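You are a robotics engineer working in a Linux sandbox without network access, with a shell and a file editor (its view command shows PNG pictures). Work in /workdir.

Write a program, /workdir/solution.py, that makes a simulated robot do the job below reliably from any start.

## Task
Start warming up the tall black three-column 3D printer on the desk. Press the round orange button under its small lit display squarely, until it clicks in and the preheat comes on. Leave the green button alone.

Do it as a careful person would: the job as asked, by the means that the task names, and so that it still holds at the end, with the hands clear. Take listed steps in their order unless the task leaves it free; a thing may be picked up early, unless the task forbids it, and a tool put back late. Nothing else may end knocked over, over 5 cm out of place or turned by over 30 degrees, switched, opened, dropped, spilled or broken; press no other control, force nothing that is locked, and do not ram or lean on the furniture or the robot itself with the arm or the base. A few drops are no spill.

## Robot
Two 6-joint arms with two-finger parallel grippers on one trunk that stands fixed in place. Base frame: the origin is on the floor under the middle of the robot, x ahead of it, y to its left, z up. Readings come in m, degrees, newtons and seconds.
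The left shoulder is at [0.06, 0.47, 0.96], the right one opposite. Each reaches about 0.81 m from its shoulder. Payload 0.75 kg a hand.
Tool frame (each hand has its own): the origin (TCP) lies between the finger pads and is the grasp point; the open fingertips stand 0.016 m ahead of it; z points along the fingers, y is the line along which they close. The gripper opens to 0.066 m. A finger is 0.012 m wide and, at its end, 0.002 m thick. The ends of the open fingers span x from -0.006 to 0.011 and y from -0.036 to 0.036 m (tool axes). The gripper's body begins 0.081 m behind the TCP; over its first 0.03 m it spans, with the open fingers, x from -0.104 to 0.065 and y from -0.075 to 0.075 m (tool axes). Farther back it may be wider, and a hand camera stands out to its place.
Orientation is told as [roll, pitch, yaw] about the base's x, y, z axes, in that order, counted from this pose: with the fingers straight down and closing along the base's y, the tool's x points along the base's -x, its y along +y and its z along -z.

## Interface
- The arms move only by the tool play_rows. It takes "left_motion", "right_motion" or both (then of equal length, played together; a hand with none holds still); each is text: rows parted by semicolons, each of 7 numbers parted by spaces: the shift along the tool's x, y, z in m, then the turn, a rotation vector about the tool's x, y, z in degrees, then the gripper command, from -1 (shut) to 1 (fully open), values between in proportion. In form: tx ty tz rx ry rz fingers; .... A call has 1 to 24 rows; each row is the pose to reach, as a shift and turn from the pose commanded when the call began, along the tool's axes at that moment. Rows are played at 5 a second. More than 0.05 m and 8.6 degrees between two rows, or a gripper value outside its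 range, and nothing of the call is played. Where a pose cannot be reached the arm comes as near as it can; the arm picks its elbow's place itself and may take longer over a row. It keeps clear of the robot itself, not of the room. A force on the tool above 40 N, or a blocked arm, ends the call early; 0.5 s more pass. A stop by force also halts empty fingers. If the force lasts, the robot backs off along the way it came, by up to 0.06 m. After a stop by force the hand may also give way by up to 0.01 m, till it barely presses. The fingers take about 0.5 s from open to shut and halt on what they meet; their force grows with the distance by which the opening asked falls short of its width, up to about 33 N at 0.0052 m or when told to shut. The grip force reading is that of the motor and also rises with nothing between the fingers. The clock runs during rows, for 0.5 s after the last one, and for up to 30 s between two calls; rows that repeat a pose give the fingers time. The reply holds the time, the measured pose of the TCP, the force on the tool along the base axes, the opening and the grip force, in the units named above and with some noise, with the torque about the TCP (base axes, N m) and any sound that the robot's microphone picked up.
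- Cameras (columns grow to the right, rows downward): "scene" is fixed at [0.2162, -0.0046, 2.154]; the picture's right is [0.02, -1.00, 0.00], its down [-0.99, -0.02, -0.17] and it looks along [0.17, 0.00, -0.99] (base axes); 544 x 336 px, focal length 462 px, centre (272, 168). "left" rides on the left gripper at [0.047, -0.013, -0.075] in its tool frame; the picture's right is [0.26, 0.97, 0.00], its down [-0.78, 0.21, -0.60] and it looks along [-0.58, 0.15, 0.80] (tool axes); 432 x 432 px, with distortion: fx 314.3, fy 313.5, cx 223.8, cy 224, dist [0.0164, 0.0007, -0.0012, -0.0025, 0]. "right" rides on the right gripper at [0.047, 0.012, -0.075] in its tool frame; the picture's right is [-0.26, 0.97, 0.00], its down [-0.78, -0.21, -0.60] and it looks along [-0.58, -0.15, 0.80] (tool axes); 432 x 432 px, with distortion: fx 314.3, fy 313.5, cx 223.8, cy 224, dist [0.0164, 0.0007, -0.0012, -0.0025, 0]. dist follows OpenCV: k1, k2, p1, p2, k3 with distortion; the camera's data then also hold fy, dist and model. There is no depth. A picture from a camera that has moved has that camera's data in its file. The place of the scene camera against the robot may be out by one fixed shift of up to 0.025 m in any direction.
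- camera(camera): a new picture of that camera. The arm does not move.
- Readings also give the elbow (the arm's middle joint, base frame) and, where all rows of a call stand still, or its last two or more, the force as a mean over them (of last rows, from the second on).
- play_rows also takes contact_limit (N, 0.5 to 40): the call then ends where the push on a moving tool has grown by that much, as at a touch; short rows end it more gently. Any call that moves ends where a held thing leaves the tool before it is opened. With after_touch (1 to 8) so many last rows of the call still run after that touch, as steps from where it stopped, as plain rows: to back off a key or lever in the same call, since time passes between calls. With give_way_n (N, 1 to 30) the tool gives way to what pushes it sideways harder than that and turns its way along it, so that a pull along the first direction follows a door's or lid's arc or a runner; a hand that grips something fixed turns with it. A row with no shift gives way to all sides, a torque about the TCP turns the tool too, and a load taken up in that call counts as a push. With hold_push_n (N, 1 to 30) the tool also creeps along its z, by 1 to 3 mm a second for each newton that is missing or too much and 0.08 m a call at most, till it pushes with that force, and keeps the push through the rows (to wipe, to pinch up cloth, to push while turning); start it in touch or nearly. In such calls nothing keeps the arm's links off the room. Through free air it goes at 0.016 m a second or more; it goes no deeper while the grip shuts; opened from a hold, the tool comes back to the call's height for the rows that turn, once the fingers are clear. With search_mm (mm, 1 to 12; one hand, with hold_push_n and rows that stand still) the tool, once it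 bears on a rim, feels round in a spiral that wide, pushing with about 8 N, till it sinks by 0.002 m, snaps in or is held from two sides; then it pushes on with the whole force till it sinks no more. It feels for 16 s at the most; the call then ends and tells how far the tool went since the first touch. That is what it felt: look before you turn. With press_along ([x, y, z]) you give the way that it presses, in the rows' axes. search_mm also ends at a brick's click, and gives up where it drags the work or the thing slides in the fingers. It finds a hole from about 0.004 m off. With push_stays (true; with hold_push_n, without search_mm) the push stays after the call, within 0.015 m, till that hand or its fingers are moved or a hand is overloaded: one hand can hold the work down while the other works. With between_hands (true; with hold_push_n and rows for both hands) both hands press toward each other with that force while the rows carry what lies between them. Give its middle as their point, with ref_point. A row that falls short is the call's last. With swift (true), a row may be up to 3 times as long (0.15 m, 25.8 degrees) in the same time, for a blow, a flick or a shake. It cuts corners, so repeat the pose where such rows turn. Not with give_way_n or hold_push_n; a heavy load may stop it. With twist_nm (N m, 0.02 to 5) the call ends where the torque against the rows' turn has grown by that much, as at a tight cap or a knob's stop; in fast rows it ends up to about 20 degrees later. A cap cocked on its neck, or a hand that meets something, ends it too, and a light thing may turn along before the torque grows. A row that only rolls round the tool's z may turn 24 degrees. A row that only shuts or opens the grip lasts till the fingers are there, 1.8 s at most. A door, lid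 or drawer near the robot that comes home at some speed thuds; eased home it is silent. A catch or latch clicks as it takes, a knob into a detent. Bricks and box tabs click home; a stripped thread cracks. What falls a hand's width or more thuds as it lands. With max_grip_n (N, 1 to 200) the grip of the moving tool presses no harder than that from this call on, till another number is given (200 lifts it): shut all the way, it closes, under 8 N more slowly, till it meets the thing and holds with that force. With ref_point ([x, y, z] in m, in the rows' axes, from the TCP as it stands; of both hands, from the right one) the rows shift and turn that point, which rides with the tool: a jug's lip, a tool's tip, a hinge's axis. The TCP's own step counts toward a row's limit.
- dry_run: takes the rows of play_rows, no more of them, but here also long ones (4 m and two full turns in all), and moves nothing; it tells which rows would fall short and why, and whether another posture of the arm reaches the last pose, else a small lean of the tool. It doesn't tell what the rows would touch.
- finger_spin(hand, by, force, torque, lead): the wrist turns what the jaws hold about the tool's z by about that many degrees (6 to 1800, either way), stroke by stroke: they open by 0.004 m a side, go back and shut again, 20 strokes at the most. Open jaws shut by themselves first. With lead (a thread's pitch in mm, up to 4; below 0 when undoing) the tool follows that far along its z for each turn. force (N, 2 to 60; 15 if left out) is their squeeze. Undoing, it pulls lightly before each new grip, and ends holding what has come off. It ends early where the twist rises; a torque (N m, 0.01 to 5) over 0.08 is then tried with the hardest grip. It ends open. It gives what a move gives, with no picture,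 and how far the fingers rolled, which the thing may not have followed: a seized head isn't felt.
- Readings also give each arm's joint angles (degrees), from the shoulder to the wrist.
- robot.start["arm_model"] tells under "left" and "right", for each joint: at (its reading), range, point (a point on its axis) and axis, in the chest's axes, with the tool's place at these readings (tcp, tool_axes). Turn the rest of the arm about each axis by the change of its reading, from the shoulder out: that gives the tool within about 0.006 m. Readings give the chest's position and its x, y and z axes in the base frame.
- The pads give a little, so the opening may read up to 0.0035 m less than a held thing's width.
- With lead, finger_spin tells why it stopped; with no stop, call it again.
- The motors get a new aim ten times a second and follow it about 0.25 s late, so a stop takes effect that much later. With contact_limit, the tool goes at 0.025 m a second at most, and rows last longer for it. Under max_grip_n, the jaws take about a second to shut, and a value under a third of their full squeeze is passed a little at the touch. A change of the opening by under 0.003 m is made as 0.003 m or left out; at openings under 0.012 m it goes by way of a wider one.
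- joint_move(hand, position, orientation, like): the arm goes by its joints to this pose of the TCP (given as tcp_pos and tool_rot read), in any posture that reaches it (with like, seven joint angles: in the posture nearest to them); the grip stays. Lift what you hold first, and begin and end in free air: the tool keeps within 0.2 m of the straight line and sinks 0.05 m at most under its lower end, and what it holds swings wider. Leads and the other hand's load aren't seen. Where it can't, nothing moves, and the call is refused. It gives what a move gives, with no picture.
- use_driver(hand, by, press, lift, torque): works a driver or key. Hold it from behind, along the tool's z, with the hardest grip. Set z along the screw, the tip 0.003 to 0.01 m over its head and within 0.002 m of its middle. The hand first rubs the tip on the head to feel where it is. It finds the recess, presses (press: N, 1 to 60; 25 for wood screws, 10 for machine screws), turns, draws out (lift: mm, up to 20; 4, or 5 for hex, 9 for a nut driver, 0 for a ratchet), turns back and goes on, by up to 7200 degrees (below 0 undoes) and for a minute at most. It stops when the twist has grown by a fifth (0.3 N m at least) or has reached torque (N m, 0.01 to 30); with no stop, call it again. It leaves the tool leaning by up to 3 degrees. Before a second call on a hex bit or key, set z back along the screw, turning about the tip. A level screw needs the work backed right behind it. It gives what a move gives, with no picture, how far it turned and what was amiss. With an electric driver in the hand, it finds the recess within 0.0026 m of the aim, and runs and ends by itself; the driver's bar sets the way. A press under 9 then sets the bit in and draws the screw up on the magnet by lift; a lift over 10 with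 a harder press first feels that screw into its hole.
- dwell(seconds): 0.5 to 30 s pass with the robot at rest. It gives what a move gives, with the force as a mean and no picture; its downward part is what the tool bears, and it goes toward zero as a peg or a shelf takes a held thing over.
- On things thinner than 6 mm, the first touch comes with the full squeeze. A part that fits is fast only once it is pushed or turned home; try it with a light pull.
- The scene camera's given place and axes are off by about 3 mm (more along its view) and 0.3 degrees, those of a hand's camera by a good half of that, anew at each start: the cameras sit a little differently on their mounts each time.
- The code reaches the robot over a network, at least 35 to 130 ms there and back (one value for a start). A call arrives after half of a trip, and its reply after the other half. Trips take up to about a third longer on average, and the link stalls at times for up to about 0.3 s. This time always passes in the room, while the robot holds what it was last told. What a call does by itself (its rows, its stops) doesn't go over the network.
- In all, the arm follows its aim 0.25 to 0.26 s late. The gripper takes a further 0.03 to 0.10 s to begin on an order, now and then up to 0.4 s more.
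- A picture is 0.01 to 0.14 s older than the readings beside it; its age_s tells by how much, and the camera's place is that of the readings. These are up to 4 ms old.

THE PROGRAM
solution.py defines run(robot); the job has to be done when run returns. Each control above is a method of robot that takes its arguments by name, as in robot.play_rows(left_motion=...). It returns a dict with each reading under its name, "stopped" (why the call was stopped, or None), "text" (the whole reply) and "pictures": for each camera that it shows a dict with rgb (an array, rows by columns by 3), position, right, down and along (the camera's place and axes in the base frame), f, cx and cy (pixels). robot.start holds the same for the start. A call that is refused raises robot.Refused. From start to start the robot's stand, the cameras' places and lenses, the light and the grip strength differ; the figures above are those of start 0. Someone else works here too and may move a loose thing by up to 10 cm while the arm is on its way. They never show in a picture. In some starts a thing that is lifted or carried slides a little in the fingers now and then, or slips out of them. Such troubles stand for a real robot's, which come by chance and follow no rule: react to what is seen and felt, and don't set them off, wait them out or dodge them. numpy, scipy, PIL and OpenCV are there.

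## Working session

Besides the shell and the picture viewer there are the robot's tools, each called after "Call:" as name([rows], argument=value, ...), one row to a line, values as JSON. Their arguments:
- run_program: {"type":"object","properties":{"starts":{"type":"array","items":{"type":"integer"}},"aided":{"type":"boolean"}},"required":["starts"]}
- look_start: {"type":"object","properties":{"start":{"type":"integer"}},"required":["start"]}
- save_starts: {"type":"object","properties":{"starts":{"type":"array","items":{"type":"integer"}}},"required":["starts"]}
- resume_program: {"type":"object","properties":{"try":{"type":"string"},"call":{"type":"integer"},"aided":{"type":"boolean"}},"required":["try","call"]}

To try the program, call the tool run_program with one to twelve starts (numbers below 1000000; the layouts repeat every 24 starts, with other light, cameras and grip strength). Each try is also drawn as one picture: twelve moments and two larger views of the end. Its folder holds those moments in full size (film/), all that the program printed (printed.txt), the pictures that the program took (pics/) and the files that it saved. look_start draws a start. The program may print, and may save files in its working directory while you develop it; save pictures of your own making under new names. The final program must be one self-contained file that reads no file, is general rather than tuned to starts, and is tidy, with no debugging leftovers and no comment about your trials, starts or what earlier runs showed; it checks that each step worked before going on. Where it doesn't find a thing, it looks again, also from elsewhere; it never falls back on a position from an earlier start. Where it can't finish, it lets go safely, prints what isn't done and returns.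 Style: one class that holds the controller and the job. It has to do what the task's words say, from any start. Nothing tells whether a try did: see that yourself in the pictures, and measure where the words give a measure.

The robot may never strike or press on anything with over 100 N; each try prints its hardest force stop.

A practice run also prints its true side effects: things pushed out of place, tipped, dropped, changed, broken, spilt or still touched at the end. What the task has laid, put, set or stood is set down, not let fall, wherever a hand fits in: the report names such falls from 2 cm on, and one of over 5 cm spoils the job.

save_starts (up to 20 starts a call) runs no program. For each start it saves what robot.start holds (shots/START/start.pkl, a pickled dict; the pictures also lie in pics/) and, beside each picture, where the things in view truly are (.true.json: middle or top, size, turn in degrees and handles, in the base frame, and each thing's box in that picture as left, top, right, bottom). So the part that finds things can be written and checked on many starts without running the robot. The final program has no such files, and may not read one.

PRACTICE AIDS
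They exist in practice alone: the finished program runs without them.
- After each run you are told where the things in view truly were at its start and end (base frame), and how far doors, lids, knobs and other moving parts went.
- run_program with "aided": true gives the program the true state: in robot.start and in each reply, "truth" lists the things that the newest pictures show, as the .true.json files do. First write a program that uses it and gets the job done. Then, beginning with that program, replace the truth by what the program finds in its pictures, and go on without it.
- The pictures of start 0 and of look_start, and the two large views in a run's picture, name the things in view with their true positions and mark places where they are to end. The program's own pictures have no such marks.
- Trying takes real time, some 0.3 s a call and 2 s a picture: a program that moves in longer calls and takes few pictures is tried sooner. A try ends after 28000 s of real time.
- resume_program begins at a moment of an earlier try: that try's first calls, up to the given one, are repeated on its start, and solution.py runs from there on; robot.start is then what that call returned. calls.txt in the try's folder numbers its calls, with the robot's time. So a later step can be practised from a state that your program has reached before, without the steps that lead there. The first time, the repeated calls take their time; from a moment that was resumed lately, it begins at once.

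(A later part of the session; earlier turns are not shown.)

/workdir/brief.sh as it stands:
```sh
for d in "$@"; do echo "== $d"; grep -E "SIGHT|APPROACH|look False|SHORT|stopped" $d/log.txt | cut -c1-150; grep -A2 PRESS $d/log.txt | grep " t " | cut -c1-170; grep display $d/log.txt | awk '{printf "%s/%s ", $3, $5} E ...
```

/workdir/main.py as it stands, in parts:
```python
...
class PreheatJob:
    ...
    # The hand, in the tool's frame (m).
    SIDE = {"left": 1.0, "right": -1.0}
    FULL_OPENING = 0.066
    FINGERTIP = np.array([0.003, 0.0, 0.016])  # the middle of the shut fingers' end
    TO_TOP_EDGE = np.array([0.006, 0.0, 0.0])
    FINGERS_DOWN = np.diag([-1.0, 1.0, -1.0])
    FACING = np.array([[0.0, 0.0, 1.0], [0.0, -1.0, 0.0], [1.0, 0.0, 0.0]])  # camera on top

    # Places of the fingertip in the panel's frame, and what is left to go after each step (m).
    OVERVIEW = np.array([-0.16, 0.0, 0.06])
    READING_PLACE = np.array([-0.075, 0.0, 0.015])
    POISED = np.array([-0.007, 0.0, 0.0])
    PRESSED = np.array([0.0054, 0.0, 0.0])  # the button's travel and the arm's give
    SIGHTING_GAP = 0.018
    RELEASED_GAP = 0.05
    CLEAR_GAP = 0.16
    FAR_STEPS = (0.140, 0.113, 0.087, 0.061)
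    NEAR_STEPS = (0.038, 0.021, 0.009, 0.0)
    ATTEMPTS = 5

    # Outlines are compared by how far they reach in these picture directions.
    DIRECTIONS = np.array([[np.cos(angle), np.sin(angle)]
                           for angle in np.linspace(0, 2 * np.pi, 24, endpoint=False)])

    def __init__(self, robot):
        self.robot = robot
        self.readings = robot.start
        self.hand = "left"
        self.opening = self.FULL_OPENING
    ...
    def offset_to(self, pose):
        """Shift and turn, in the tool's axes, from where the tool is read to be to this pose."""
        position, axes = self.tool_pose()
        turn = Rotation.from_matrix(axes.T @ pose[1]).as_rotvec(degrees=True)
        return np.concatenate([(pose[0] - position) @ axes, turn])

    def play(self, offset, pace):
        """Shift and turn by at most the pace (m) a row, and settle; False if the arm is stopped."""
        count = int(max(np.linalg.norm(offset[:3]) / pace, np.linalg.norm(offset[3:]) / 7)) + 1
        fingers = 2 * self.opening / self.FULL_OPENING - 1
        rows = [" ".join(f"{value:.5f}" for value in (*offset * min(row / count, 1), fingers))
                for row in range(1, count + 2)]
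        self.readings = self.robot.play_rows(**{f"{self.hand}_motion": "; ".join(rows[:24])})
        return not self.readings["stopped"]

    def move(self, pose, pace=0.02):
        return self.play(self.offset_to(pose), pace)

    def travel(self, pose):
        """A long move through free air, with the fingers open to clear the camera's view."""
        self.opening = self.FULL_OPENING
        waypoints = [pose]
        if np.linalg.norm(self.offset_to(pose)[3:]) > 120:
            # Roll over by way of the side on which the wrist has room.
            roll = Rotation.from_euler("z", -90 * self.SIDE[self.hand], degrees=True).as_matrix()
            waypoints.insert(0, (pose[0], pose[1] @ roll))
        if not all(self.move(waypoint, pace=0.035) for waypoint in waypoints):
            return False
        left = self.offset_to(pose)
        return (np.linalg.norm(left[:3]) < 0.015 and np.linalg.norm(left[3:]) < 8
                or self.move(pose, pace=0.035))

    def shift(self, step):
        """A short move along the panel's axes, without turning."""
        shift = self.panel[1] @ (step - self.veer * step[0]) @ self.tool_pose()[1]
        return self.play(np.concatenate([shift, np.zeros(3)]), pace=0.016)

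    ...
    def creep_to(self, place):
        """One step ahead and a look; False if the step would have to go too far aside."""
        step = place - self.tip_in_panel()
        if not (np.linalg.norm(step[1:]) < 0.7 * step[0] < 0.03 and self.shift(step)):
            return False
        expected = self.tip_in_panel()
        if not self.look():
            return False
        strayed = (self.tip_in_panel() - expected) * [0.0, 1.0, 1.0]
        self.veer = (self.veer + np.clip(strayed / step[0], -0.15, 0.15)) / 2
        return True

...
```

```bash
cd /workdir && bash brief.sh runs/020_*
```

```text
== runs/020_start0
APPROACH True [-17.3 -16.    2.9] [ 0.  -1.1 -1.5]
SIGHT True [-2.4  0.2  0.3]
APPROACH True [-6.4  0.6 -0.5] [ 0.  -2.8 -4.3]
 t 44.2 tip [ 3.3 -1.2 -0. ] F [-18.0, 24.5, -4.6] |F| 31 [3.0, -0.0]  click 
 t 45.6 tip [-42.5  -5.8 -20.8] F [10.7, -21.1, 0.8] |F| 24 [-0.0, -0.0]   
0.322/ 0.380/0.438 0.377/0.256 0.378/0.283 0.378/0.209 0.378/0.042 
|F| 25 |F| 31 
== runs/020_start1
APPROACH True [-17.2 -20.4   2.7] [ 0.  -4.5 -0.1]
SIGHT True [-1.2 -0.4  2.3]
APPROACH True [-6.7  0.6 -0.1] [ 0.  -5.3 -0.4]
 t 64.0 tip [2.9 1.6 0.5] F [-17.6, -32.4, -7.2] |F| 38 [3.0, -0.0]  click 
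 t 65.4 tip [-42.2   6.3 -23.1] F [11.8, 31.0, 1.4] |F| 33 [-0.0, -0.0]   
0.325/ 0.380/0.433 0.375/0.159 0.378/0.144 0.383/0.190 0.378/0.018 
|F| 33 |F| 38 
== runs/020_start2
APPROACH True [-17.4 -20.3   3.6] [ 0.  -0.4 -0.3]
SIGHT True [-1.4 -1.5 -1.1]
APPROACH True [-7.7  0.5  0.9] [ 0.  -1.5 -1.7]
 t 58.2 tip [3.9 1.4 0.6] F [-14.2, -20.5, -2.3] |F| 25 [3.0, -0.0]  click 
 t 59.5 tip [-40.3   5.4 -19.8] F [8.2, 20.8, -0.7] |F| 22 [-0.0, -0.0]   
0.325/ 0.375/0.430 0.378/0.217 0.378/0.255 0.383/0.199 0.378/0.030 
|F| 22 |F| 25 
```

```bash
cd /workdir && python3 - <<'EOF'
s=open('main.py').read()
s=s.replace('''        """Shift and turn by at most the pace (m) a row, and settle; False if the arm is stopped."""
''','''        """Shift and turn by at most the pace (m) a row, as far as one call goes, and settle.

        False if the arm is stopped.
        """
''')
s=s.replace('''        left = self.offset_to(pose)
        return (np.linalg.norm(left[:3]) < 0.015 and np.linalg.norm(left[3:]) < 8
                or self.move(pose, pace=0.035))
''','''        rest = self.offset_to(pose)
        arrived = np.linalg.norm(rest[:3]) < 0.015 and np.linalg.norm(rest[3:]) < 8
        return arrived or self.move(pose, pace=0.035)
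''')
s=s.replace('''        if not (np.linalg.norm(step[1:]) < 0.7 * step[0] < 0.03 and self.shift(step)):
            return False
''','''        if step[0] > 0.04 or np.linalg.norm(step[1:]) >= 0.7 * step[0] or not self.shift(step):
            return False
''')
s=s.replace('''"""One step ahead and a look; False if the step would have to go too far aside."""''','''"""One short step ahead and a look; False if the place lies too far off or aside."""''')
s=s.replace('''        """A short move along the panel's axes, without turning."""''','''        """A short move along the panel's axes that allows for the hand's veer."""''')
s=s.replace('''    # Places of the fingertip in the panel's frame, and what is left to go after each step (m).
''','''    # Places of the fingertip in the panel's frame, and its gaps from the buttons' faces (m).
''')
s=s.replace('''    FAR_STEPS = (0.140''','''
    # What is left to go after each step of an approach (m); only far steps turn the hand.
    FAR_STEPS = (0.140''')
s=s.replace('''    NEAR_STEPS = (0.038, 0.021, 0.009, 0.0)
    ATTEMPTS = 5
''','''    NEAR_STEPS = (0.038, 0.021, 0.009, 0.0)

    ATTEMPTS = 5
''')
open('main.py','w').write(s)
EOF
awk 'length>100' main.py; python3 -m pyflakes main.py 2>&1 | head; cp main.py solution.py; sed -n '/---- moving/,$p' solution.py | sed -n 1,125p; md5sum solution.py
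```

```text
python3.13: No module named pyflakes
    # ---------------------------------------------------------------- moving

    def tool_pose(self):
        turn = Rotation.from_euler("xyz", self.readings[f"{self.hand}_tool_rot"], degrees=True)
        return np.array(self.readings[f"{self.hand}_tcp_pos"]), turn.as_matrix() @ self.FINGERS_DOWN

    def tip_in_panel(self):
        position, axes = self.tool_pose()
        return (position + axes @ self.fingertip - self.panel[0]) @ self.panel[1]

    def pose_at(self, place):
        """The tool's pose that faces the panel with the fingertip at this place of its frame."""
        axes = self.panel[1] @ self.FACING
        return self.panel[0] + self.panel[1] @ place - axes @ self.fingertip, axes

    def offset_to(self, pose):
        """Shift and turn, in the tool's axes, from where the tool is read to be to this pose."""
        position, axes = self.tool_pose()
        turn = Rotation.from_matrix(axes.T @ pose[1]).as_rotvec(degrees=True)
        return np.concatenate([(pose[0] - position) @ axes, turn])

    def play(self, offset, pace):
        """Shift and turn by at most the pace (m) a row, as far as one call goes, and settle.

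        False if the arm is stopped.
        """
        count = int(max(np.linalg.norm(offset[:3]) / pace, np.linalg.norm(offset[3:]) / 7)) + 1
        fingers = 2 * self.opening / self.FULL_OPENING - 1
        rows = [" ".join(f"{value:.5f}" for value in (*offset * min(row / count, 1), fingers))
                for row in range(1, count + 2)]
        self.readings = self.robot.play_rows(**{f"{self.hand}_motion": "; ".join(rows[:24])})
        return not self.readings["stopped"]

    def move(self, pose, pace=0.02):
        return self.play(self.offset_to(pose), pace)

    def travel(self, pose):
        """A long move through free air, with the fingers open to clear the camera's view."""
        self.opening = self.FULL_OPENING
        waypoints = [pose]
        if np.linalg.norm(self.offset_to(pose)[3:]) > 120:
            # Roll over by way of the side on which the wrist has room.
            roll = Rotation.from_euler("z", -90 * self.SIDE[self.hand], degrees=True).as_matrix()
            waypoints.insert(0, (pose[0], pose[1] @ roll))
        if not all(self.move(waypoint, pace=0.035) for waypoint in waypoints):
            return False
        rest = self.offset_to(pose)
        arrived = np.linalg.norm(rest[:3]) < 0.015 and np.linalg.norm(rest[3:]) < 8
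        return arrived or self.move(pose, pace=0.035)

    def shift(self, step):
        """A short move along the panel's axes that allows for the hand's veer."""
        shift = self.panel[1] @ (step - self.veer * step[0]) @ self.tool_pose()[1]
        return self.play(np.concatenate([shift, np.zeros(3)]), pace=0.016)

    def back_off(self, gap):
        """Draw the hand briskly back along its fingers, if it is nearer to the panel than this."""
        if self.panel is not None and self.tool_pose()[1][:, 2] @ self.panel[1][:, 0] > 0.9:
            distance = min(gap + self.tip_in_panel()[0], 0.2)
            if distance > 0.01:
                self.play(np.array([0.0, 0.0, -distance, 0.0, 0.0, 0.0]), pace=0.02)

    def creep_to(self, place):
        """One short step ahead and a look; False if the place lies too far off or aside."""
        step = place - self.tip_in_panel()
        if step[0] > 0.04 or np.linalg.norm(step[1:]) >= 0.7 * step[0] or not self.shift(step):
            return False
        expected = self.tip_in_panel()
        if not self.look():
            return False
        strayed = (self.tip_in_panel() - expected) * [0.0, 1.0, 1.0]
        self.veer = (self.veer + np.clip(strayed / step[0], -0.15, 0.15)) / 2
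        return True

    def approach(self, goal, opening):
        """Steer the fingertip to a place in front of the panel, with a look after every step.

        Friction makes the hand sag or climb whenever a joint reverses. So the way only leads
        ahead, slanting down and away from the shoulder, and its last step is square to the panel.
        """
        def on_the_way(distance):
            aside = 0.2 * max(distance - self.NEAR_STEPS[-2], 0.0)
            return goal + [-distance, aside * self.SIDE[self.hand], aside]

        self.opening, self.veer = self.FULL_OPENING, np.zeros(3)
        for distance in self.FAR_STEPS:
            if not (self.move(self.pose_at(on_the_way(distance))) and self.look()):
                return False
        self.opening = opening
        if not all(self.creep_to(on_the_way(distance)) for distance in self.NEAR_STEPS):
            return False
        lean = np.linalg.norm(self.offset_to(self.pose_at(goal))[3:5])
        return np.linalg.norm(self.tip_in_panel() - goal) < 0.0035 and lean < 6

    # ---------------------------------------------------------------- the job

    def look_out(self, y, yaw=0.0):
        """A pose close in front of the robot that faces the room, y and yaw toward its own side."""
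        side = self.SIDE[self.hand]
        turn = Rotation.from_euler("z", side * yaw, degrees=True).as_matrix()
        return np.array([0.26, side * y, 1.20]), turn @ self.FACING

    def change_hands(self):
        """Put the hand in use out of the way and go on with the other."""
        if self.SIDE[self.hand] * self.tool_pose()[0][1] < 0.35:
            self.travel(self.look_out(0.45))
        self.hand = "right" if self.hand == "left" else "left"
        self.fingertip, self.sighted = self.FINGERTIP, False

    def search(self):
        """Find the panel with the scene camera, or else with each hand's from several places."""
        for _ in range(2):
            self.panel = self.find_panel(self.take_picture("scene"), np.eye(3), (0.4, 0.4, 30.0))
            if self.panel is not None:
                return True
        for _ in self.SIDE:
            for y, yaw in ((0.40, 0.0), (0.20, 0.0), (0.05, 0.0), (0.05, -30.0)):
                if not self.travel(self.look_out(y, yaw)):
                    break
                self.panel = self.find_panel(self.take_picture(self.hand), np.eye(3), (4, 4, 30))
                if self.panel is not None:
                    return True
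            self.change_hands()
        return False

74566375923d46df8acda3c115e0bded  solution.py
```

Call:
run_program(starts=[301,302,303,304,305,306,307,308,309,310,311,312])

```text
start 301: the program ran to its end; ended at 64 s after 57 calls; force stops 0; side effects: none; picture: runs/021_start301/film.png
truly, at the start (base frame, m): delta printer preheat button middle [0.481, 0.048, 1.132], slid to -0.0 (shut 0.0, open 0.003); bed printer print head middle [0.572, -0.552, 0.957], slid to 0.0 (shut 0.0, open 0.22); bed printer gantry middle [0.604, -0.635, 0.965], slid to 0.0 (shut 0.0, open 0.1); bed printer left levelling wheel middle [0.432, -0.59, 0.774], turned to 120.0 degrees (shut 0.0, open 240.0); bed printer power switch middle [0.448, -0.495, 0.742], turned to -24.0 degrees (shut -24.0, open 24.0); delta printer middle [0.659, 0.16, 1.166], turned -180.0 degrees; portable monitor middle [0.443, -0.224, 0.817], turned -119.0 degrees
truly, at the end (base frame, m): delta printer preheat button middle [0.481, 0.048, 1.132], slid to -0.0 (shut 0.0, open 0.003); delta printer print button middle [0.481, 0.012, 1.132], slid to -0.0 (shut 0.0, open 0.003); delta printer middle [0.659, 0.16, 1.166], turned -180.0 degrees; bed printer print head middle [0.572, -0.552, 0.957], slid to 0.0 (shut 0.0, open 0.22); delta printer print head middle [0.626, 0.168, 1.236], slid to 0.0001 (shut 0.0, open 0.297); bed printer gantry middle [0.604, -0.635, 0.965], slid to 0.0 (shut 0.0, open 0.1); bed printer left levelling wheel middle [0.432, -0.59, 0.774], turned to 120.0 degrees (shut 0.0, open 240.0); bed printer power switch middle [0.448, -0.495, 0.742], turned to -24.0 degrees (shut -24.0, open 24.0); portable monitor middle [0.443, -0.224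, 0.817], turned -119.0 degrees
truly, parts that move: delta printer preheat button slides from 0 (shut) to 3 (open) mm: -0 at the start, -0 to 2.9 on the way, -0 at the end; bed printer print head slides from 0 (shut) to 220 (open) mm: 0 at the start, 0 to 0 on the way, 0 at the end; bed printer gantry slides from 0 (shut) to 100 (open) mm: 0 at the start, 0 to 0 on the way, 0 at the end; bed printer left levelling wheel turns from 0 (shut) to 240 (open) degrees: 120 at the start, 120 to 120 on the way, 120 at the end; bed printer power switch turns from -24 (shut) to 24 (open) degrees: -24 at the start, -24 to -24 on the way, -24 at the end; delta printer print button slides from 0 (shut) to 3 (open) mm: -0 at the start, -0 to -0 on the way, -0 at the end; delta printer print head slides from 0 (shut) to 297 (open) mm: 0.1 at the start, 0.1 to 0.1 on the way, 0.1 at the end; delta printer power switch turns from -24 (shut) to 24 (open) degrees: 24 at the start, 24 to 24 on the way, 24 at the end
Done: the button clicked, and the display shows the printer hot.

start 302: the program ran to its end; ended at 65 s after 57 calls; force stops 0; side effects: none; picture: runs/021_start302/film.png
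truly, at the start (base frame, m): delta printer preheat button middle [0.481, -0.002, 1.132], slid to -0.0 (shut 0.0, open 0.003); bed printer print head middle [0.572, -0.602, 0.957], slid to 0.0 (shut 0.0, open 0.22); bed printer gantry middle [0.604, -0.685, 0.965], slid to 0.0 (shut 0.0, open 0.1); portable monitor middle [0.443, -0.274, 0.817], turned -119.0 degrees; bed printer left levelling wheel middle [0.432, -0.64, 0.774], turned to 120.0 degrees (shut 0.0, open 240.0); bed printer power switch middle [0.448, -0.545, 0.742], turned to -24.0 degrees (shut -24.0, open 24.0)
truly, at the end (base frame, m): delta printer preheat button middle [0.481, -0.002, 1.132], slid to -0.0 (shut 0.0, open 0.003); delta printer print button middle [0.481, -0.038, 1.132], slid to -0.0 (shut 0.0, open 0.003); delta printer middle [0.659, 0.11, 1.166], turned -180.0 degrees; delta printer print head middle [0.626, 0.118, 1.236], slid to 0.0001 (shut 0.0, open 0.297); bed printer print head middle [0.572, -0.602, 0.957], slid to 0.0 (shut 0.0, open 0.22); bed printer gantry middle [0.604, -0.685, 0.965], slid to 0.0 (shut 0.0, open 0.1); portable monitor middle [0.443, -0.274, 0.817], turned -119.0 degrees; bed printer left levelling wheel middle [0.432, -0.64, 0.774], turned to 120.0 degrees (shut 0.0, open 240.0); bed printer power switch middle [0.448, -0.545, 0.742], turned to -24.0 degrees (shut -24.0, open 24.0)
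truly, parts that move: delta printer preheat button slides from 0 (shut) to 3 (open) mm: -0 at the start, -0 to 2.9 on the way, -0 at the end; bed printer print head slides from 0 (shut) to 220 (open) mm: 0 at the start, 0 to 0 on the way, 0 at the end; bed printer gantry slides from 0 (shut) to 100 (open) mm: 0 at the start, 0 to 0 on the way, 0 at the end; bed printer left levelling wheel turns from 0 (shut) to 240 (open) degrees: 120 at the start, 120 to 120 on the way, 120 at the end; bed printer power switch turns from -24 (shut) to 24 (open) degrees: -24 at the start, -24 to -24 on the way, -24 at the end; delta printer print button slides from 0 (shut) to 3 (open) mm: -0 at the start, -0 to -0 on the way, -0 at the end; delta printer print head slides from 0 (shut) to 297 (open) mm: 0.1 at the start, 0.1 to 0.1 on the way, 0.1 at the end; delta printer power switch turns from -24 (shut) to 24 (open) degrees: 24 at the start, 24 to 24 on the way, 24 at the end
Done: the button clicked, and the display shows the printer hot.

start 303: the program ran to its end; ended at 63 s after 57 calls; force stops 0; side effects: none; picture: runs/021_start303/film.png
truly, at the start (base frame, m): delta printer preheat button middle [0.481, -0.002, 1.132], slid to -0.0 (shut 0.0, open 0.003); bed printer print head middle [0.572, -0.602, 0.957], slid to 0.0 (shut 0.0, open 0.22); bed printer gantry middle [0.604, -0.685, 0.965], slid to 0.0 (shut 0.0, open 0.1); portable monitor middle [0.443, -0.274, 0.817], turned -119.0 degrees; bed printer left levelling wheel middle [0.432, -0.64, 0.774], turned to 120.0 degrees (shut 0.0, open 240.0)
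truly, at the end (base frame, m): delta printer preheat button middle [0.481, -0.002, 1.132], slid to -0.0 (shut 0.0, open 0.003); delta printer print button middle [0.481, -0.038, 1.132], slid to -0.0 (shut 0.0, open 0.003); delta printer middle [0.659, 0.11, 1.166], turned -180.0 degrees; delta printer print head middle [0.626, 0.118, 1.236], slid to 0.0001 (shut 0.0, open 0.297); bed printer print head middle [0.572, -0.602, 0.957], slid to 0.0 (shut 0.0, open 0.22); bed printer gantry middle [0.604, -0.685, 0.965], slid to 0.0 (shut 0.0, open 0.1); portable monitor middle [0.443, -0.274, 0.817], turned -119.0 degrees; bed printer left levelling wheel middle [0.432, -0.64, 0.774], turned to 120.0 degrees (shut 0.0, open 240.0)
truly, parts that move: delta printer preheat button slides from 0 (shut) to 3 (open) mm: -0 at the start, -0 to 3 on the way, -0 at the end; bed printer print head slides from 0 (shut) to 220 (open) mm: 0 at the start, 0 to 0 on the way, 0 at the end; bed printer gantry slides from 0 (shut) to 100 (open) mm: 0 at the start, 0 to 0 on the way, 0 at the end; bed printer left levelling wheel turns from 0 (shut) to 240 (open) degrees: 120 at the start, 120 to 120 on the way, 120 at the end; delta printer print button slides from 0 (shut) to 3 (open) mm: -0 at the start, -0 to -0 on the way, -0 at the end; delta printer print head slides from 0 (shut) to 297 (open) mm: 0.1 at the start, 0.1 to 0.1 on the way, 0.1 at the end; delta printer power switch turns from -24 (shut) to 24 (open) degrees: 24 at the start, 24 to 24 on the way, 24 at the end
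Done: the button clicked, and the display shows the printer hot.

start 304: the program ran to its end; ended at 62 s after 57 calls; force stops 0; side effects: none; picture: runs/021_start304/film.png
truly, at the start (base frame, m): delta printer preheat button middle [0.481, -0.002, 1.132], slid to -0.0 (shut 0.0, open 0.003); bed printer print head middle [0.572, -0.602, 0.957], slid to 0.0 (shut 0.0, open 0.22); bed printer gantry middle [0.604, -0.685, 0.965], slid to 0.0 (shut 0.0, open 0.1); portable monitor middle [0.443, -0.274, 0.817], turned -119.0 degrees; bed printer left levelling wheel middle [0.432, -0.64, 0.774], turned to 120.0 degrees (shut 0.0, open 240.0); bed printer power switch middle [0.448, -0.545, 0.742], turned to -24.0 degrees (shut -24.0, open 24.0)
truly, at the end (base frame, m): delta printer preheat button middle [0.481, -0.002, 1.132], slid to -0.0 (shut 0.0, open 0.003); delta printer print button middle [0.481, -0.038, 1.132], slid to -0.0 (shut 0.0, open 0.003); delta printer middle [0.659, 0.11, 1.166], turned -180.0 degrees; delta printer print head middle [0.626, 0.118, 1.236], slid to 0.0001 (shut 0.0, open 0.297); bed printer print head middle [0.572, -0.602, 0.957], slid to 0.0 (shut 0.0, open 0.22); bed printer gantry middle [0.604, -0.685, 0.965], slid to 0.0 (shut 0.0, open 0.1); portable monitor middle [0.443, -0.274, 0.817], turned -119.0 degrees; bed printer left levelling wheel middle [0.432, -0.64, 0.774], turned to 120.0 degrees (shut 0.0, open 240.0); bed printer power switch middle [0.448, -0.545, 0.742], turned to -24.0 degrees (shut -24.0, open 24.0)
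truly, parts that move: delta printer preheat button slides from 0 (shut) to 3 (open) mm: -0 at the start, -0 to 2.7 on the way, -0 at the end; bed printer print head slides from 0 (shut) to 220 (open) mm: 0 at the start, 0 to 0 on the way, 0 at the end; bed printer gantry slides from 0 (shut) to 100 (open) mm: 0 at the start, 0 to 0 on the way, 0 at the end; bed printer left levelling wheel turns from 0 (shut) to 240 (open) degrees: 120 at the start, 120 to 120 on the way, 120 at the end; bed printer power switch turns from -24 (shut) to 24 (open) degrees: -24 at the start, -24 to -24 on the way, -24 at the end; delta printer print button slides from 0 (shut) to 3 (open) mm: -0 at the start, -0 to -0 on the way, -0 at the end; delta printer print head slides from 0 (shut) to 297 (open) mm: 0.1 at the start, 0.1 to 0.1 on the way, 0.1 at the end; delta printer power switch turns from -24 (shut) to 24 (open) degrees: 24 at the start, 24 to 24 on the way, 24 at the end
Done: the button clicked, and the display shows the printer hot.

start 305: the program ran to its end; ended at 62 s after 55 calls; force stops 0; side effects: none; picture: runs/021_start305/film.png
truly, at the start (base frame, m): delta printer preheat button middle [0.481, -0.002, 1.132], slid to -0.0 (shut 0.0, open 0.003); bed printer print head middle [0.572, -0.602, 0.957], slid to 0.0 (shut 0.0, open 0.22); bed printer gantry middle [0.604, -0.685, 0.965], slid to 0.0 (shut 0.0, open 0.1); portable monitor middle [0.443, -0.274, 0.817], turned -119.0 degrees; bed printer left levelling wheel middle [0.432, -0.64, 0.774], turned to 120.0 degrees (shut 0.0, open 240.0); bed printer power switch middle [0.448, -0.545, 0.742], turned to -24.0 degrees (shut -24.0, open 24.0)
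truly, at the end (base frame, m): delta printer preheat button middle [0.481, -0.002, 1.132], slid to -0.0 (shut 0.0, open 0.003); delta printer print button middle [0.481, -0.038, 1.132], slid to -0.0 (shut 0.0, open 0.003); delta printer middle [0.659, 0.11, 1.166], turned -180.0 degrees; delta printer print head middle [0.626, 0.118, 1.236], slid to 0.0001 (shut 0.0, open 0.297); bed printer print head middle [0.572, -0.602, 0.957], slid to 0.0 (shut 0.0, open 0.22); bed printer gantry middle [0.604, -0.685, 0.965], slid to 0.0 (shut 0.0, open 0.1); portable monitor middle [0.443, -0.274, 0.817], turned -119.0 degrees; bed printer left levelling wheel middle [0.432, -0.64, 0.774], turned to 120.0 degrees (shut 0.0, open 240.0); bed printer power switch middle [0.448, -0.545, 0.742], turned to -24.0 degrees (shut -24.0, open 24.0)
truly, parts that move: delta printer preheat button slides from 0 (shut) to 3 (open) mm: -0 at the start, -0 to 3 on the way, -0 at the end; bed printer print head slides from 0 (shut) to 220 (open) mm: 0 at the start, 0 to 0 on the way, 0 at the end; bed printer gantry slides from 0 (shut) to 100 (open) mm: 0 at the start, 0 to 0 on the way, 0 at the end; bed printer left levelling wheel turns from 0 (shut) to 240 (open) degrees: 120 at the start, 120 to 120 on the way, 120 at the end; bed printer power switch turns from -24 (shut) to 24 (open) degrees: -24 at the start, -24 to -24 on the way, -24 at the end; delta printer print button slides from 0 (shut) to 3 (open) mm: -0 at the start, -0 to -0 on the way, -0 at the end; delta printer print head slides from 0 (shut) to 297 (open) mm: 0.1 at the start, 0.1 to 0.1 on the way, 0.1 at the end; delta printer power switch turns from -24 (shut) to 24 (open) degrees: 24 at the start, 24 to 24 on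 the way, 24 at the end
Done: the button clicked, and the display shows the printer hot.

start 306: the program ran to its end; ended at 60 s after 57 calls; force stops 0; side effects: none; picture: runs/021_start306/film.png
truly, at the start (base frame, m): delta printer preheat button middle [0.481, -0.002, 1.132], slid to -0.0 (shut 0.0, open 0.003); bed printer print head middle [0.572, -0.602, 0.957], slid to 0.0 (shut 0.0, open 0.22); bed printer gantry middle [0.604, -0.685, 0.965], slid to 0.0 (shut 0.0, open 0.1); portable monitor middle [0.443, -0.274, 0.817], turned -119.0 degrees; bed printer left levelling wheel middle [0.432, -0.64, 0.774], turned to 120.0 degrees (shut 0.0, open 240.0); bed printer power switch middle [0.448, -0.545, 0.742], turned to -24.0 degrees (shut -24.0, open 24.0)
truly, at the end (base frame, m): delta printer preheat button middle [0.481, -0.002, 1.132], slid to -0.0 (shut 0.0, open 0.003); delta printer print button middle [0.481, -0.038, 1.132], slid to -0.0 (shut 0.0, open 0.003); delta printer middle [0.659, 0.11, 1.166], turned -180.0 degrees; delta printer print head middle [0.626, 0.118, 1.236], slid to 0.0001 (shut 0.0, open 0.297); bed printer print head middle [0.572, -0.602, 0.957], slid to 0.0 (shut 0.0, open 0.22); bed printer gantry middle [0.604, -0.685, 0.965], slid to 0.0 (shut 0.0, open 0.1); portable monitor middle [0.443, -0.274, 0.817], turned -119.0 degrees; bed printer left levelling wheel middle [0.432, -0.64, 0.774], turned to 120.0 degrees (shut 0.0, open 240.0); bed printer power switch middle [0.448, -0.545, 0.742], turned to -24.0 degrees (shut -24.0, open 24.0)
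truly, parts that move: delta printer preheat button slides from 0 (shut) to 3 (open) mm: -0 at the start, -0 to 2.6 on the way, -0 at the end; bed printer print head slides from 0 (shut) to 220 (open) mm: 0 at the start, 0 to 0 on the way, 0 at the end; bed printer gantry slides from 0 (shut) to 100 (open) mm: 0 at the start, 0 to 0 on the way, 0 at the end; bed printer left levelling wheel turns from 0 (shut) to 240 (open) degrees: 120 at the start, 120 to 120 on the way, 120 at the end; bed printer power switch turns from -24 (shut) to 24 (open) degrees: -24 at the start, -24 to -24 on the way, -24 at the end; delta printer print button slides from 0 (shut) to 3 (open) mm: -0 at the start, -0 to -0 on the way, -0 at the end; delta printer print head slides from 0 (shut) to 297 (open) mm: 0.1 at the start, 0.1 to 0.1 on the way, 0.1 at the end; delta printer power switch turns from -24 (shut) to 24 (open) degrees: 24 at the start, 24 to 24 on the way, 24 at the end
Done: the button clicked, and the display shows the printer hot.

start 307: the program ran to its end; ended at 61 s after 57 calls; force stops 0; side effects: none; picture: runs/021_start307/film.png
truly, at the start (base frame, m): delta printer preheat button middle [0.481, -0.002, 1.132], slid to -0.0 (shut 0.0, open 0.003); bed printer print head middle [0.572, -0.602, 0.957], slid to 0.0 (shut 0.0, open 0.22); bed printer gantry middle [0.604, -0.685, 0.965], slid to 0.0 (shut 0.0, open 0.1); portable monitor middle [0.443, -0.274, 0.817], turned -119.0 degrees; bed printer left levelling wheel middle [0.432, -0.64, 0.774], turned to 120.0 degrees (shut 0.0, open 240.0); bed printer power switch middle [0.448, -0.545, 0.742], turned to -24.0 degrees (shut -24.0, open 24.0)
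truly, at the end (base frame, m): delta printer preheat button middle [0.481, -0.002, 1.132], slid to -0.0 (shut 0.0, open 0.003); delta printer print button middle [0.481, -0.038, 1.132], slid to -0.0 (shut 0.0, open 0.003); delta printer middle [0.659, 0.11, 1.166], turned -180.0 degrees; delta printer print head middle [0.626, 0.118, 1.236], slid to 0.0001 (shut 0.0, open 0.297); bed printer print head middle [0.572, -0.602, 0.957], slid to 0.0 (shut 0.0, open 0.22); bed printer gantry middle [0.604, -0.685, 0.965], slid to 0.0 (shut 0.0, open 0.1); portable monitor middle [0.443, -0.274, 0.817], turned -119.0 degrees; bed printer left levelling wheel middle [0.432, -0.64, 0.774], turned to 120.0 degrees (shut 0.0, open 240.0); bed printer power switch middle [0.448, -0.545, 0.742], turned to -24.0 degrees (shut -24.0, open 24.0)
truly, parts that move: delta printer preheat button slides from 0 (shut) to 3 (open) mm: -0 at the start, -0 to 3 on the way, -0 at the end; bed printer print head slides from 0 (shut) to 220 (open) mm: 0 at the start, 0 to 0 on the way, 0 at the end; bed printer gantry slides from 0 (shut) to 100 (open) mm: 0 at the start, 0 to 0 on the way, 0 at the end; bed printer left levelling wheel turns from 0 (shut) to 240 (open) degrees: 120 at the start, 120 to 120 on the way, 120 at the end; bed printer power switch turns from -24 (shut) to 24 (open) degrees: -24 at the start, -24 to -24 on the way, -24 at the end; delta printer print button slides from 0 (shut) to 3 (open) mm: -0 at the start, -0 to -0 on the way, -0 at the end; delta printer print head slides from 0 (shut) to 297 (open) mm: 0.1 at the start, 0.1 to 0.1 on the way, 0.1 at the end; delta printer power switch turns from -24 (shut) to 24 (open) degrees: 24 at the start, 24 to 24 on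 the way, 24 at the end
Done: the button clicked, and the display shows the printer hot.

start 308: the program ran to its end; ended at 61 s after 57 calls; force stops 0; side effects: none; picture: runs/021_start308/film.png
truly, at the start (base frame, m): delta printer preheat button middle [0.481, -0.002, 1.132], slid to -0.0 (shut 0.0, open 0.003); bed printer print head middle [0.572, -0.602, 0.957], slid to 0.0 (shut 0.0, open 0.22); bed printer gantry middle [0.604, -0.685, 0.965], slid to 0.0 (shut 0.0, open 0.1); portable monitor middle [0.443, -0.274, 0.817], turned -119.0 degrees; bed printer left levelling wheel middle [0.432, -0.64, 0.774], turned to 120.0 degrees (shut 0.0, open 240.0); bed printer power switch middle [0.448, -0.545, 0.742], turned to -24.0 degrees (shut -24.0, open 24.0)
truly, at the end (base frame, m): delta printer preheat button middle [0.481, -0.002, 1.132], slid to -0.0 (shut 0.0, open 0.003); delta printer print button middle [0.481, -0.038, 1.132], slid to -0.0 (shut 0.0, open 0.003); delta printer middle [0.659, 0.11, 1.166], turned -180.0 degrees; delta printer print head middle [0.626, 0.118, 1.236], slid to 0.0001 (shut 0.0, open 0.297); bed printer print head middle [0.572, -0.602, 0.957], slid to 0.0 (shut 0.0, open 0.22); bed printer gantry middle [0.604, -0.685, 0.965], slid to 0.0 (shut 0.0, open 0.1); portable monitor middle [0.443, -0.274, 0.817], turned -119.0 degrees; bed printer left levelling wheel middle [0.432, -0.64, 0.774], turned to 120.0 degrees (shut 0.0, open 240.0); bed printer power switch middle [0.448, -0.545, 0.742], turned to -24.0 degrees (shut -24.0, open 24.0)
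truly, parts that move: delta printer preheat button slides from 0 (shut) to 3 (open) mm: -0 at the start, -0 to 3 on the way, -0 at the end; bed printer print head slides from 0 (shut) to 220 (open) mm: 0 at the start, 0 to 0 on the way, 0 at the end; bed printer gantry slides from 0 (shut) to 100 (open) mm: 0 at the start, 0 to 0 on the way, 0 at the end; bed printer left levelling wheel turns from 0 (shut) to 240 (open) degrees: 120 at the start, 120 to 120 on the way, 120 at the end; bed printer power switch turns from -24 (shut) to 24 (open) degrees: -24 at the start, -24 to -24 on the way, -24 at the end; delta printer print button slides from 0 (shut) to 3 (open) mm: -0 at the start, -0 to -0 on the way, -0 at the end; delta printer print head slides from 0 (shut) to 297 (open) mm: 0.1 at the start, 0.1 to 0.1 on the way, 0.1 at the end; delta printer power switch turns from -24 (shut) to 24 (open) degrees: 24 at the start, 24 to 24 on the way, 24 at the end
Done: the button clicked, and the display shows the printer hot.

start 309: the program ran to its end; ended at 61 s after 57 calls; force stops 0; side effects: none; picture: runs/021_start309/film.png
truly, at the start (base frame, m): delta printer preheat button middle [0.481, -0.002, 1.132], slid to -0.0 (shut 0.0, open 0.003); bed printer print head middle [0.572, -0.602, 0.957], slid to 0.0 (shut 0.0, open 0.22); bed printer gantry middle [0.604, -0.685, 0.965], slid to 0.0 (shut 0.0, open 0.1); portable monitor middle [0.443, -0.274, 0.817], turned -119.0 degrees; bed printer left levelling wheel middle [0.432, -0.64, 0.774], turned to 120.0 degrees (shut 0.0, open 240.0); bed printer power switch middle [0.448, -0.545, 0.742], turned to -24.0 degrees (shut -24.0, open 24.0)
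truly, at the end (base frame, m): delta printer preheat button middle [0.481, -0.002, 1.132], slid to -0.0 (shut 0.0, open 0.003); delta printer print button middle [0.481, -0.038, 1.132], slid to -0.0 (shut 0.0, open 0.003); delta printer middle [0.659, 0.11, 1.166], turned -180.0 degrees; delta printer print head middle [0.626, 0.118, 1.236], slid to 0.0001 (shut 0.0, open 0.297); bed printer print head middle [0.572, -0.602, 0.957], slid to 0.0 (shut 0.0, open 0.22); bed printer gantry middle [0.604, -0.685, 0.965], slid to 0.0 (shut 0.0, open 0.1); portable monitor middle [0.443, -0.274, 0.817], turned -119.0 degrees; bed printer left levelling wheel middle [0.432, -0.64, 0.774], turned to 120.0 degrees (shut 0.0, open 240.0); bed printer power switch middle [0.448, -0.545, 0.742], turned to -24.0 degrees (shut -24.0, open 24.0)
truly, parts that move: delta printer preheat button slides from 0 (shut) to 3 (open) mm: -0 at the start, -0 to 3 on the way, -0 at the end; bed printer print head slides from 0 (shut) to 220 (open) mm: 0 at the start, 0 to 0 on the way, 0 at the end; bed printer gantry slides from 0 (shut) to 100 (open) mm: 0 at the start, 0 to 0 on the way, 0 at the end; bed printer left levelling wheel turns from 0 (shut) to 240 (open) degrees: 120 at the start, 120 to 120 on the way, 120 at the end; bed printer power switch turns from -24 (shut) to 24 (open) degrees: -24 at the start, -24 to -24 on the way, -24 at the end; delta printer print button slides from 0 (shut) to 3 (open) mm: -0 at the start, -0 to -0 on the way, -0 at the end; delta printer print head slides from 0 (shut) to 297 (open) mm: 0.1 at the start, 0.1 to 0.1 on the way, 0.1 at the end; delta printer power switch turns from -24 (shut) to 24 (open) degrees: 24 at the start, 24 to 24 on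 the way, 24 at the end
Done: the button clicked, and the display shows the printer hot.

start 310: the program ran to its end; ended at 63 s after 57 calls; force stops 0; side effects: none; picture: runs/021_start310/film.png
truly, at the start (base frame, m): delta printer preheat button middle [0.481, -0.002, 1.132], slid to -0.0 (shut 0.0, open 0.003); bed printer print head middle [0.572, -0.602, 0.957], slid to 0.0 (shut 0.0, open 0.22); bed printer gantry middle [0.604, -0.685, 0.965], slid to 0.0 (shut 0.0, open 0.1); portable monitor middle [0.443, -0.274, 0.817], turned -119.0 degrees; bed printer left levelling wheel middle [0.432, -0.64, 0.774], turned to 120.0 degrees (shut 0.0, open 240.0); bed printer power switch middle [0.448, -0.545, 0.742], turned to -24.0 degrees (shut -24.0, open 24.0)
truly, at the end (base frame, m): delta printer preheat button middle [0.481, -0.002, 1.132], slid to -0.0 (shut 0.0, open 0.003); delta printer print button middle [0.481, -0.038, 1.132], slid to -0.0 (shut 0.0, open 0.003); delta printer middle [0.659, 0.11, 1.166], turned -180.0 degrees; delta printer print head middle [0.626, 0.118, 1.236], slid to 0.0001 (shut 0.0, open 0.297); bed printer print head middle [0.572, -0.602, 0.957], slid to 0.0 (shut 0.0, open 0.22); bed printer gantry middle [0.604, -0.685, 0.965], slid to 0.0 (shut 0.0, open 0.1); portable monitor middle [0.443, -0.274, 0.817], turned -119.0 degrees; bed printer left levelling wheel middle [0.432, -0.64, 0.774], turned to 120.0 degrees (shut 0.0, open 240.0); bed printer power switch middle [0.448, -0.545, 0.742], turned to -24.0 degrees (shut -24.0, open 24.0)
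truly, parts that move: delta printer preheat button slides from 0 (shut) to 3 (open) mm: -0 at the start, -0 to 3 on the way, -0 at the end; bed printer print head slides from 0 (shut) to 220 (open) mm: 0 at the start, 0 to 0 on the way, 0 at the end; bed printer gantry slides from 0 (shut) to 100 (open) mm: 0 at the start, 0 to 0 on the way, 0 at the end; bed printer left levelling wheel turns from 0 (shut) to 240 (open) degrees: 120 at the start, 120 to 120 on the way, 120 at the end; bed printer power switch turns from -24 (shut) to 24 (open) degrees: -24 at the start, -24 to -24 on the way, -24 at the end; delta printer print button slides from 0 (shut) to 3 (open) mm: -0 at the start, -0 to -0 on the way, -0 at the end; delta printer print head slides from 0 (shut) to 297 (open) mm: 0.1 at the start, 0.1 to 0.1 on the way, 0.1 at the end; delta printer power switch turns from -24 (shut) to 24 (open) degrees: 24 at the start, 24 to 24 on the way, 24 at the end
Done: the button clicked, and the display shows the printer hot.

start 311: the program ran to its end; ended at 64 s after 57 calls; force stops 0; side effects: none; picture: runs/021_start311/film.png
truly, at the start (base frame, m): delta printer preheat button middle [0.481, -0.002, 1.132], slid to -0.0 (shut 0.0, open 0.003); bed printer print head middle [0.572, -0.602, 0.957], slid to 0.0 (shut 0.0, open 0.22); portable monitor middle [0.443, -0.274, 0.817], turned -119.0 degrees; bed printer gantry middle [0.604, -0.685, 0.965], slid to 0.0 (shut 0.0, open 0.1); bed printer left levelling wheel middle [0.432, -0.64, 0.774], turned to 120.0 degrees (shut 0.0, open 240.0); bed printer power switch middle [0.448, -0.545, 0.742], turned to -24.0 degrees (shut -24.0, open 24.0)
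truly, at the end (base frame, m): delta printer preheat button middle [0.481, -0.002, 1.132], slid to -0.0 (shut 0.0, open 0.003); delta printer print button middle [0.481, -0.038, 1.132], slid to -0.0 (shut 0.0, open 0.003); delta printer middle [0.659, 0.11, 1.166], turned -180.0 degrees; delta printer print head middle [0.626, 0.118, 1.236], slid to 0.0001 (shut 0.0, open 0.297); bed printer print head middle [0.572, -0.602, 0.957], slid to 0.0 (shut 0.0, open 0.22); portable monitor middle [0.443, -0.274, 0.817], turned -119.0 degrees; bed printer gantry middle [0.604, -0.685, 0.965], slid to 0.0 (shut 0.0, open 0.1); bed printer left levelling wheel middle [0.432, -0.64, 0.774], turned to 120.0 degrees (shut 0.0, open 240.0); bed printer power switch middle [0.448, -0.545, 0.742], turned to -24.0 degrees (shut -24.0, open 24.0)
truly, parts that move: delta printer preheat button slides from 0 (shut) to 3 (open) mm: -0 at the start, -0 to 2.9 on the way, -0 at the end; bed printer print head slides from 0 (shut) to 220 (open) mm: 0 at the start, 0 to 0 on the way, 0 at the end; bed printer gantry slides from 0 (shut) to 100 (open) mm: 0 at the start, 0 to 0 on the way, 0 at the end; bed printer left levelling wheel turns from 0 (shut) to 240 (open) degrees: 120 at the start, 120 to 120 on the way, 120 at the end; bed printer power switch turns from -24 (shut) to 24 (open) degrees: -24 at the start, -24 to -24 on the way, -24 at the end; delta printer print button slides from 0 (shut) to 3 (open) mm: -0 at the start, -0 to -0 on the way, -0 at the end; delta printer print head slides from 0 (shut) to 297 (open) mm: 0.1 at the start, 0.1 to 0.1 on the way, 0.1 at the end; delta printer power switch turns from -24 (shut) to 24 (open) degrees: 24 at the start, 24 to 24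 on the way, 24 at the end
Done: the button clicked, and the display shows the printer hot.

start 312: the program ran to its end; ended at 63 s after 57 calls; force stops 0; side effects: none; picture: runs/021_start312/film.png
truly, at the start (base frame, m): delta printer preheat button middle [0.531, -0.002, 1.132], slid to -0.0 (shut 0.0, open 0.003); bed printer print head middle [0.622, -0.602, 0.957], slid to 0.0 (shut 0.0, open 0.22); portable monitor middle [0.493, -0.274, 0.817], turned -119.0 degrees
truly, at the end (base frame, m): delta printer preheat button middle [0.531, -0.002, 1.132], slid to -0.0 (shut 0.0, open 0.003); delta printer print button middle [0.531, -0.038, 1.132], slid to -0.0 (shut 0.0, open 0.003); delta printer middle [0.709, 0.11, 1.166], turned -180.0 degrees; delta printer print head middle [0.676, 0.118, 1.236], slid to 0.0001 (shut 0.0, open 0.297); bed printer print head middle [0.622, -0.602, 0.957], slid to 0.0 (shut 0.0, open 0.22); portable monitor middle [0.493, -0.274, 0.817], turned -119.0 degrees
truly, parts that move: delta printer preheat button slides from 0 (shut) to 3 (open) mm: -0 at the start, -0 to 3 on the way, -0 at the end; bed printer print head slides from 0 (shut) to 220 (open) mm: 0 at the start, 0 to 0 on the way, 0 at the end; delta printer print button slides from 0 (shut) to 3 (open) mm: -0 at the start, -0 to -0 on the way, -0 at the end; delta printer print head slides from 0 (shut) to 297 (open) mm: 0.1 at the start, 0.1 to 0.1 on the way, 0.1 at the end; delta printer power switch turns from -24 (shut) to 24 (open) degrees: 24 at the start, 24 to 24 on the way, 24 at the end
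Done: the button clicked, and the display shows the printer hot.
```

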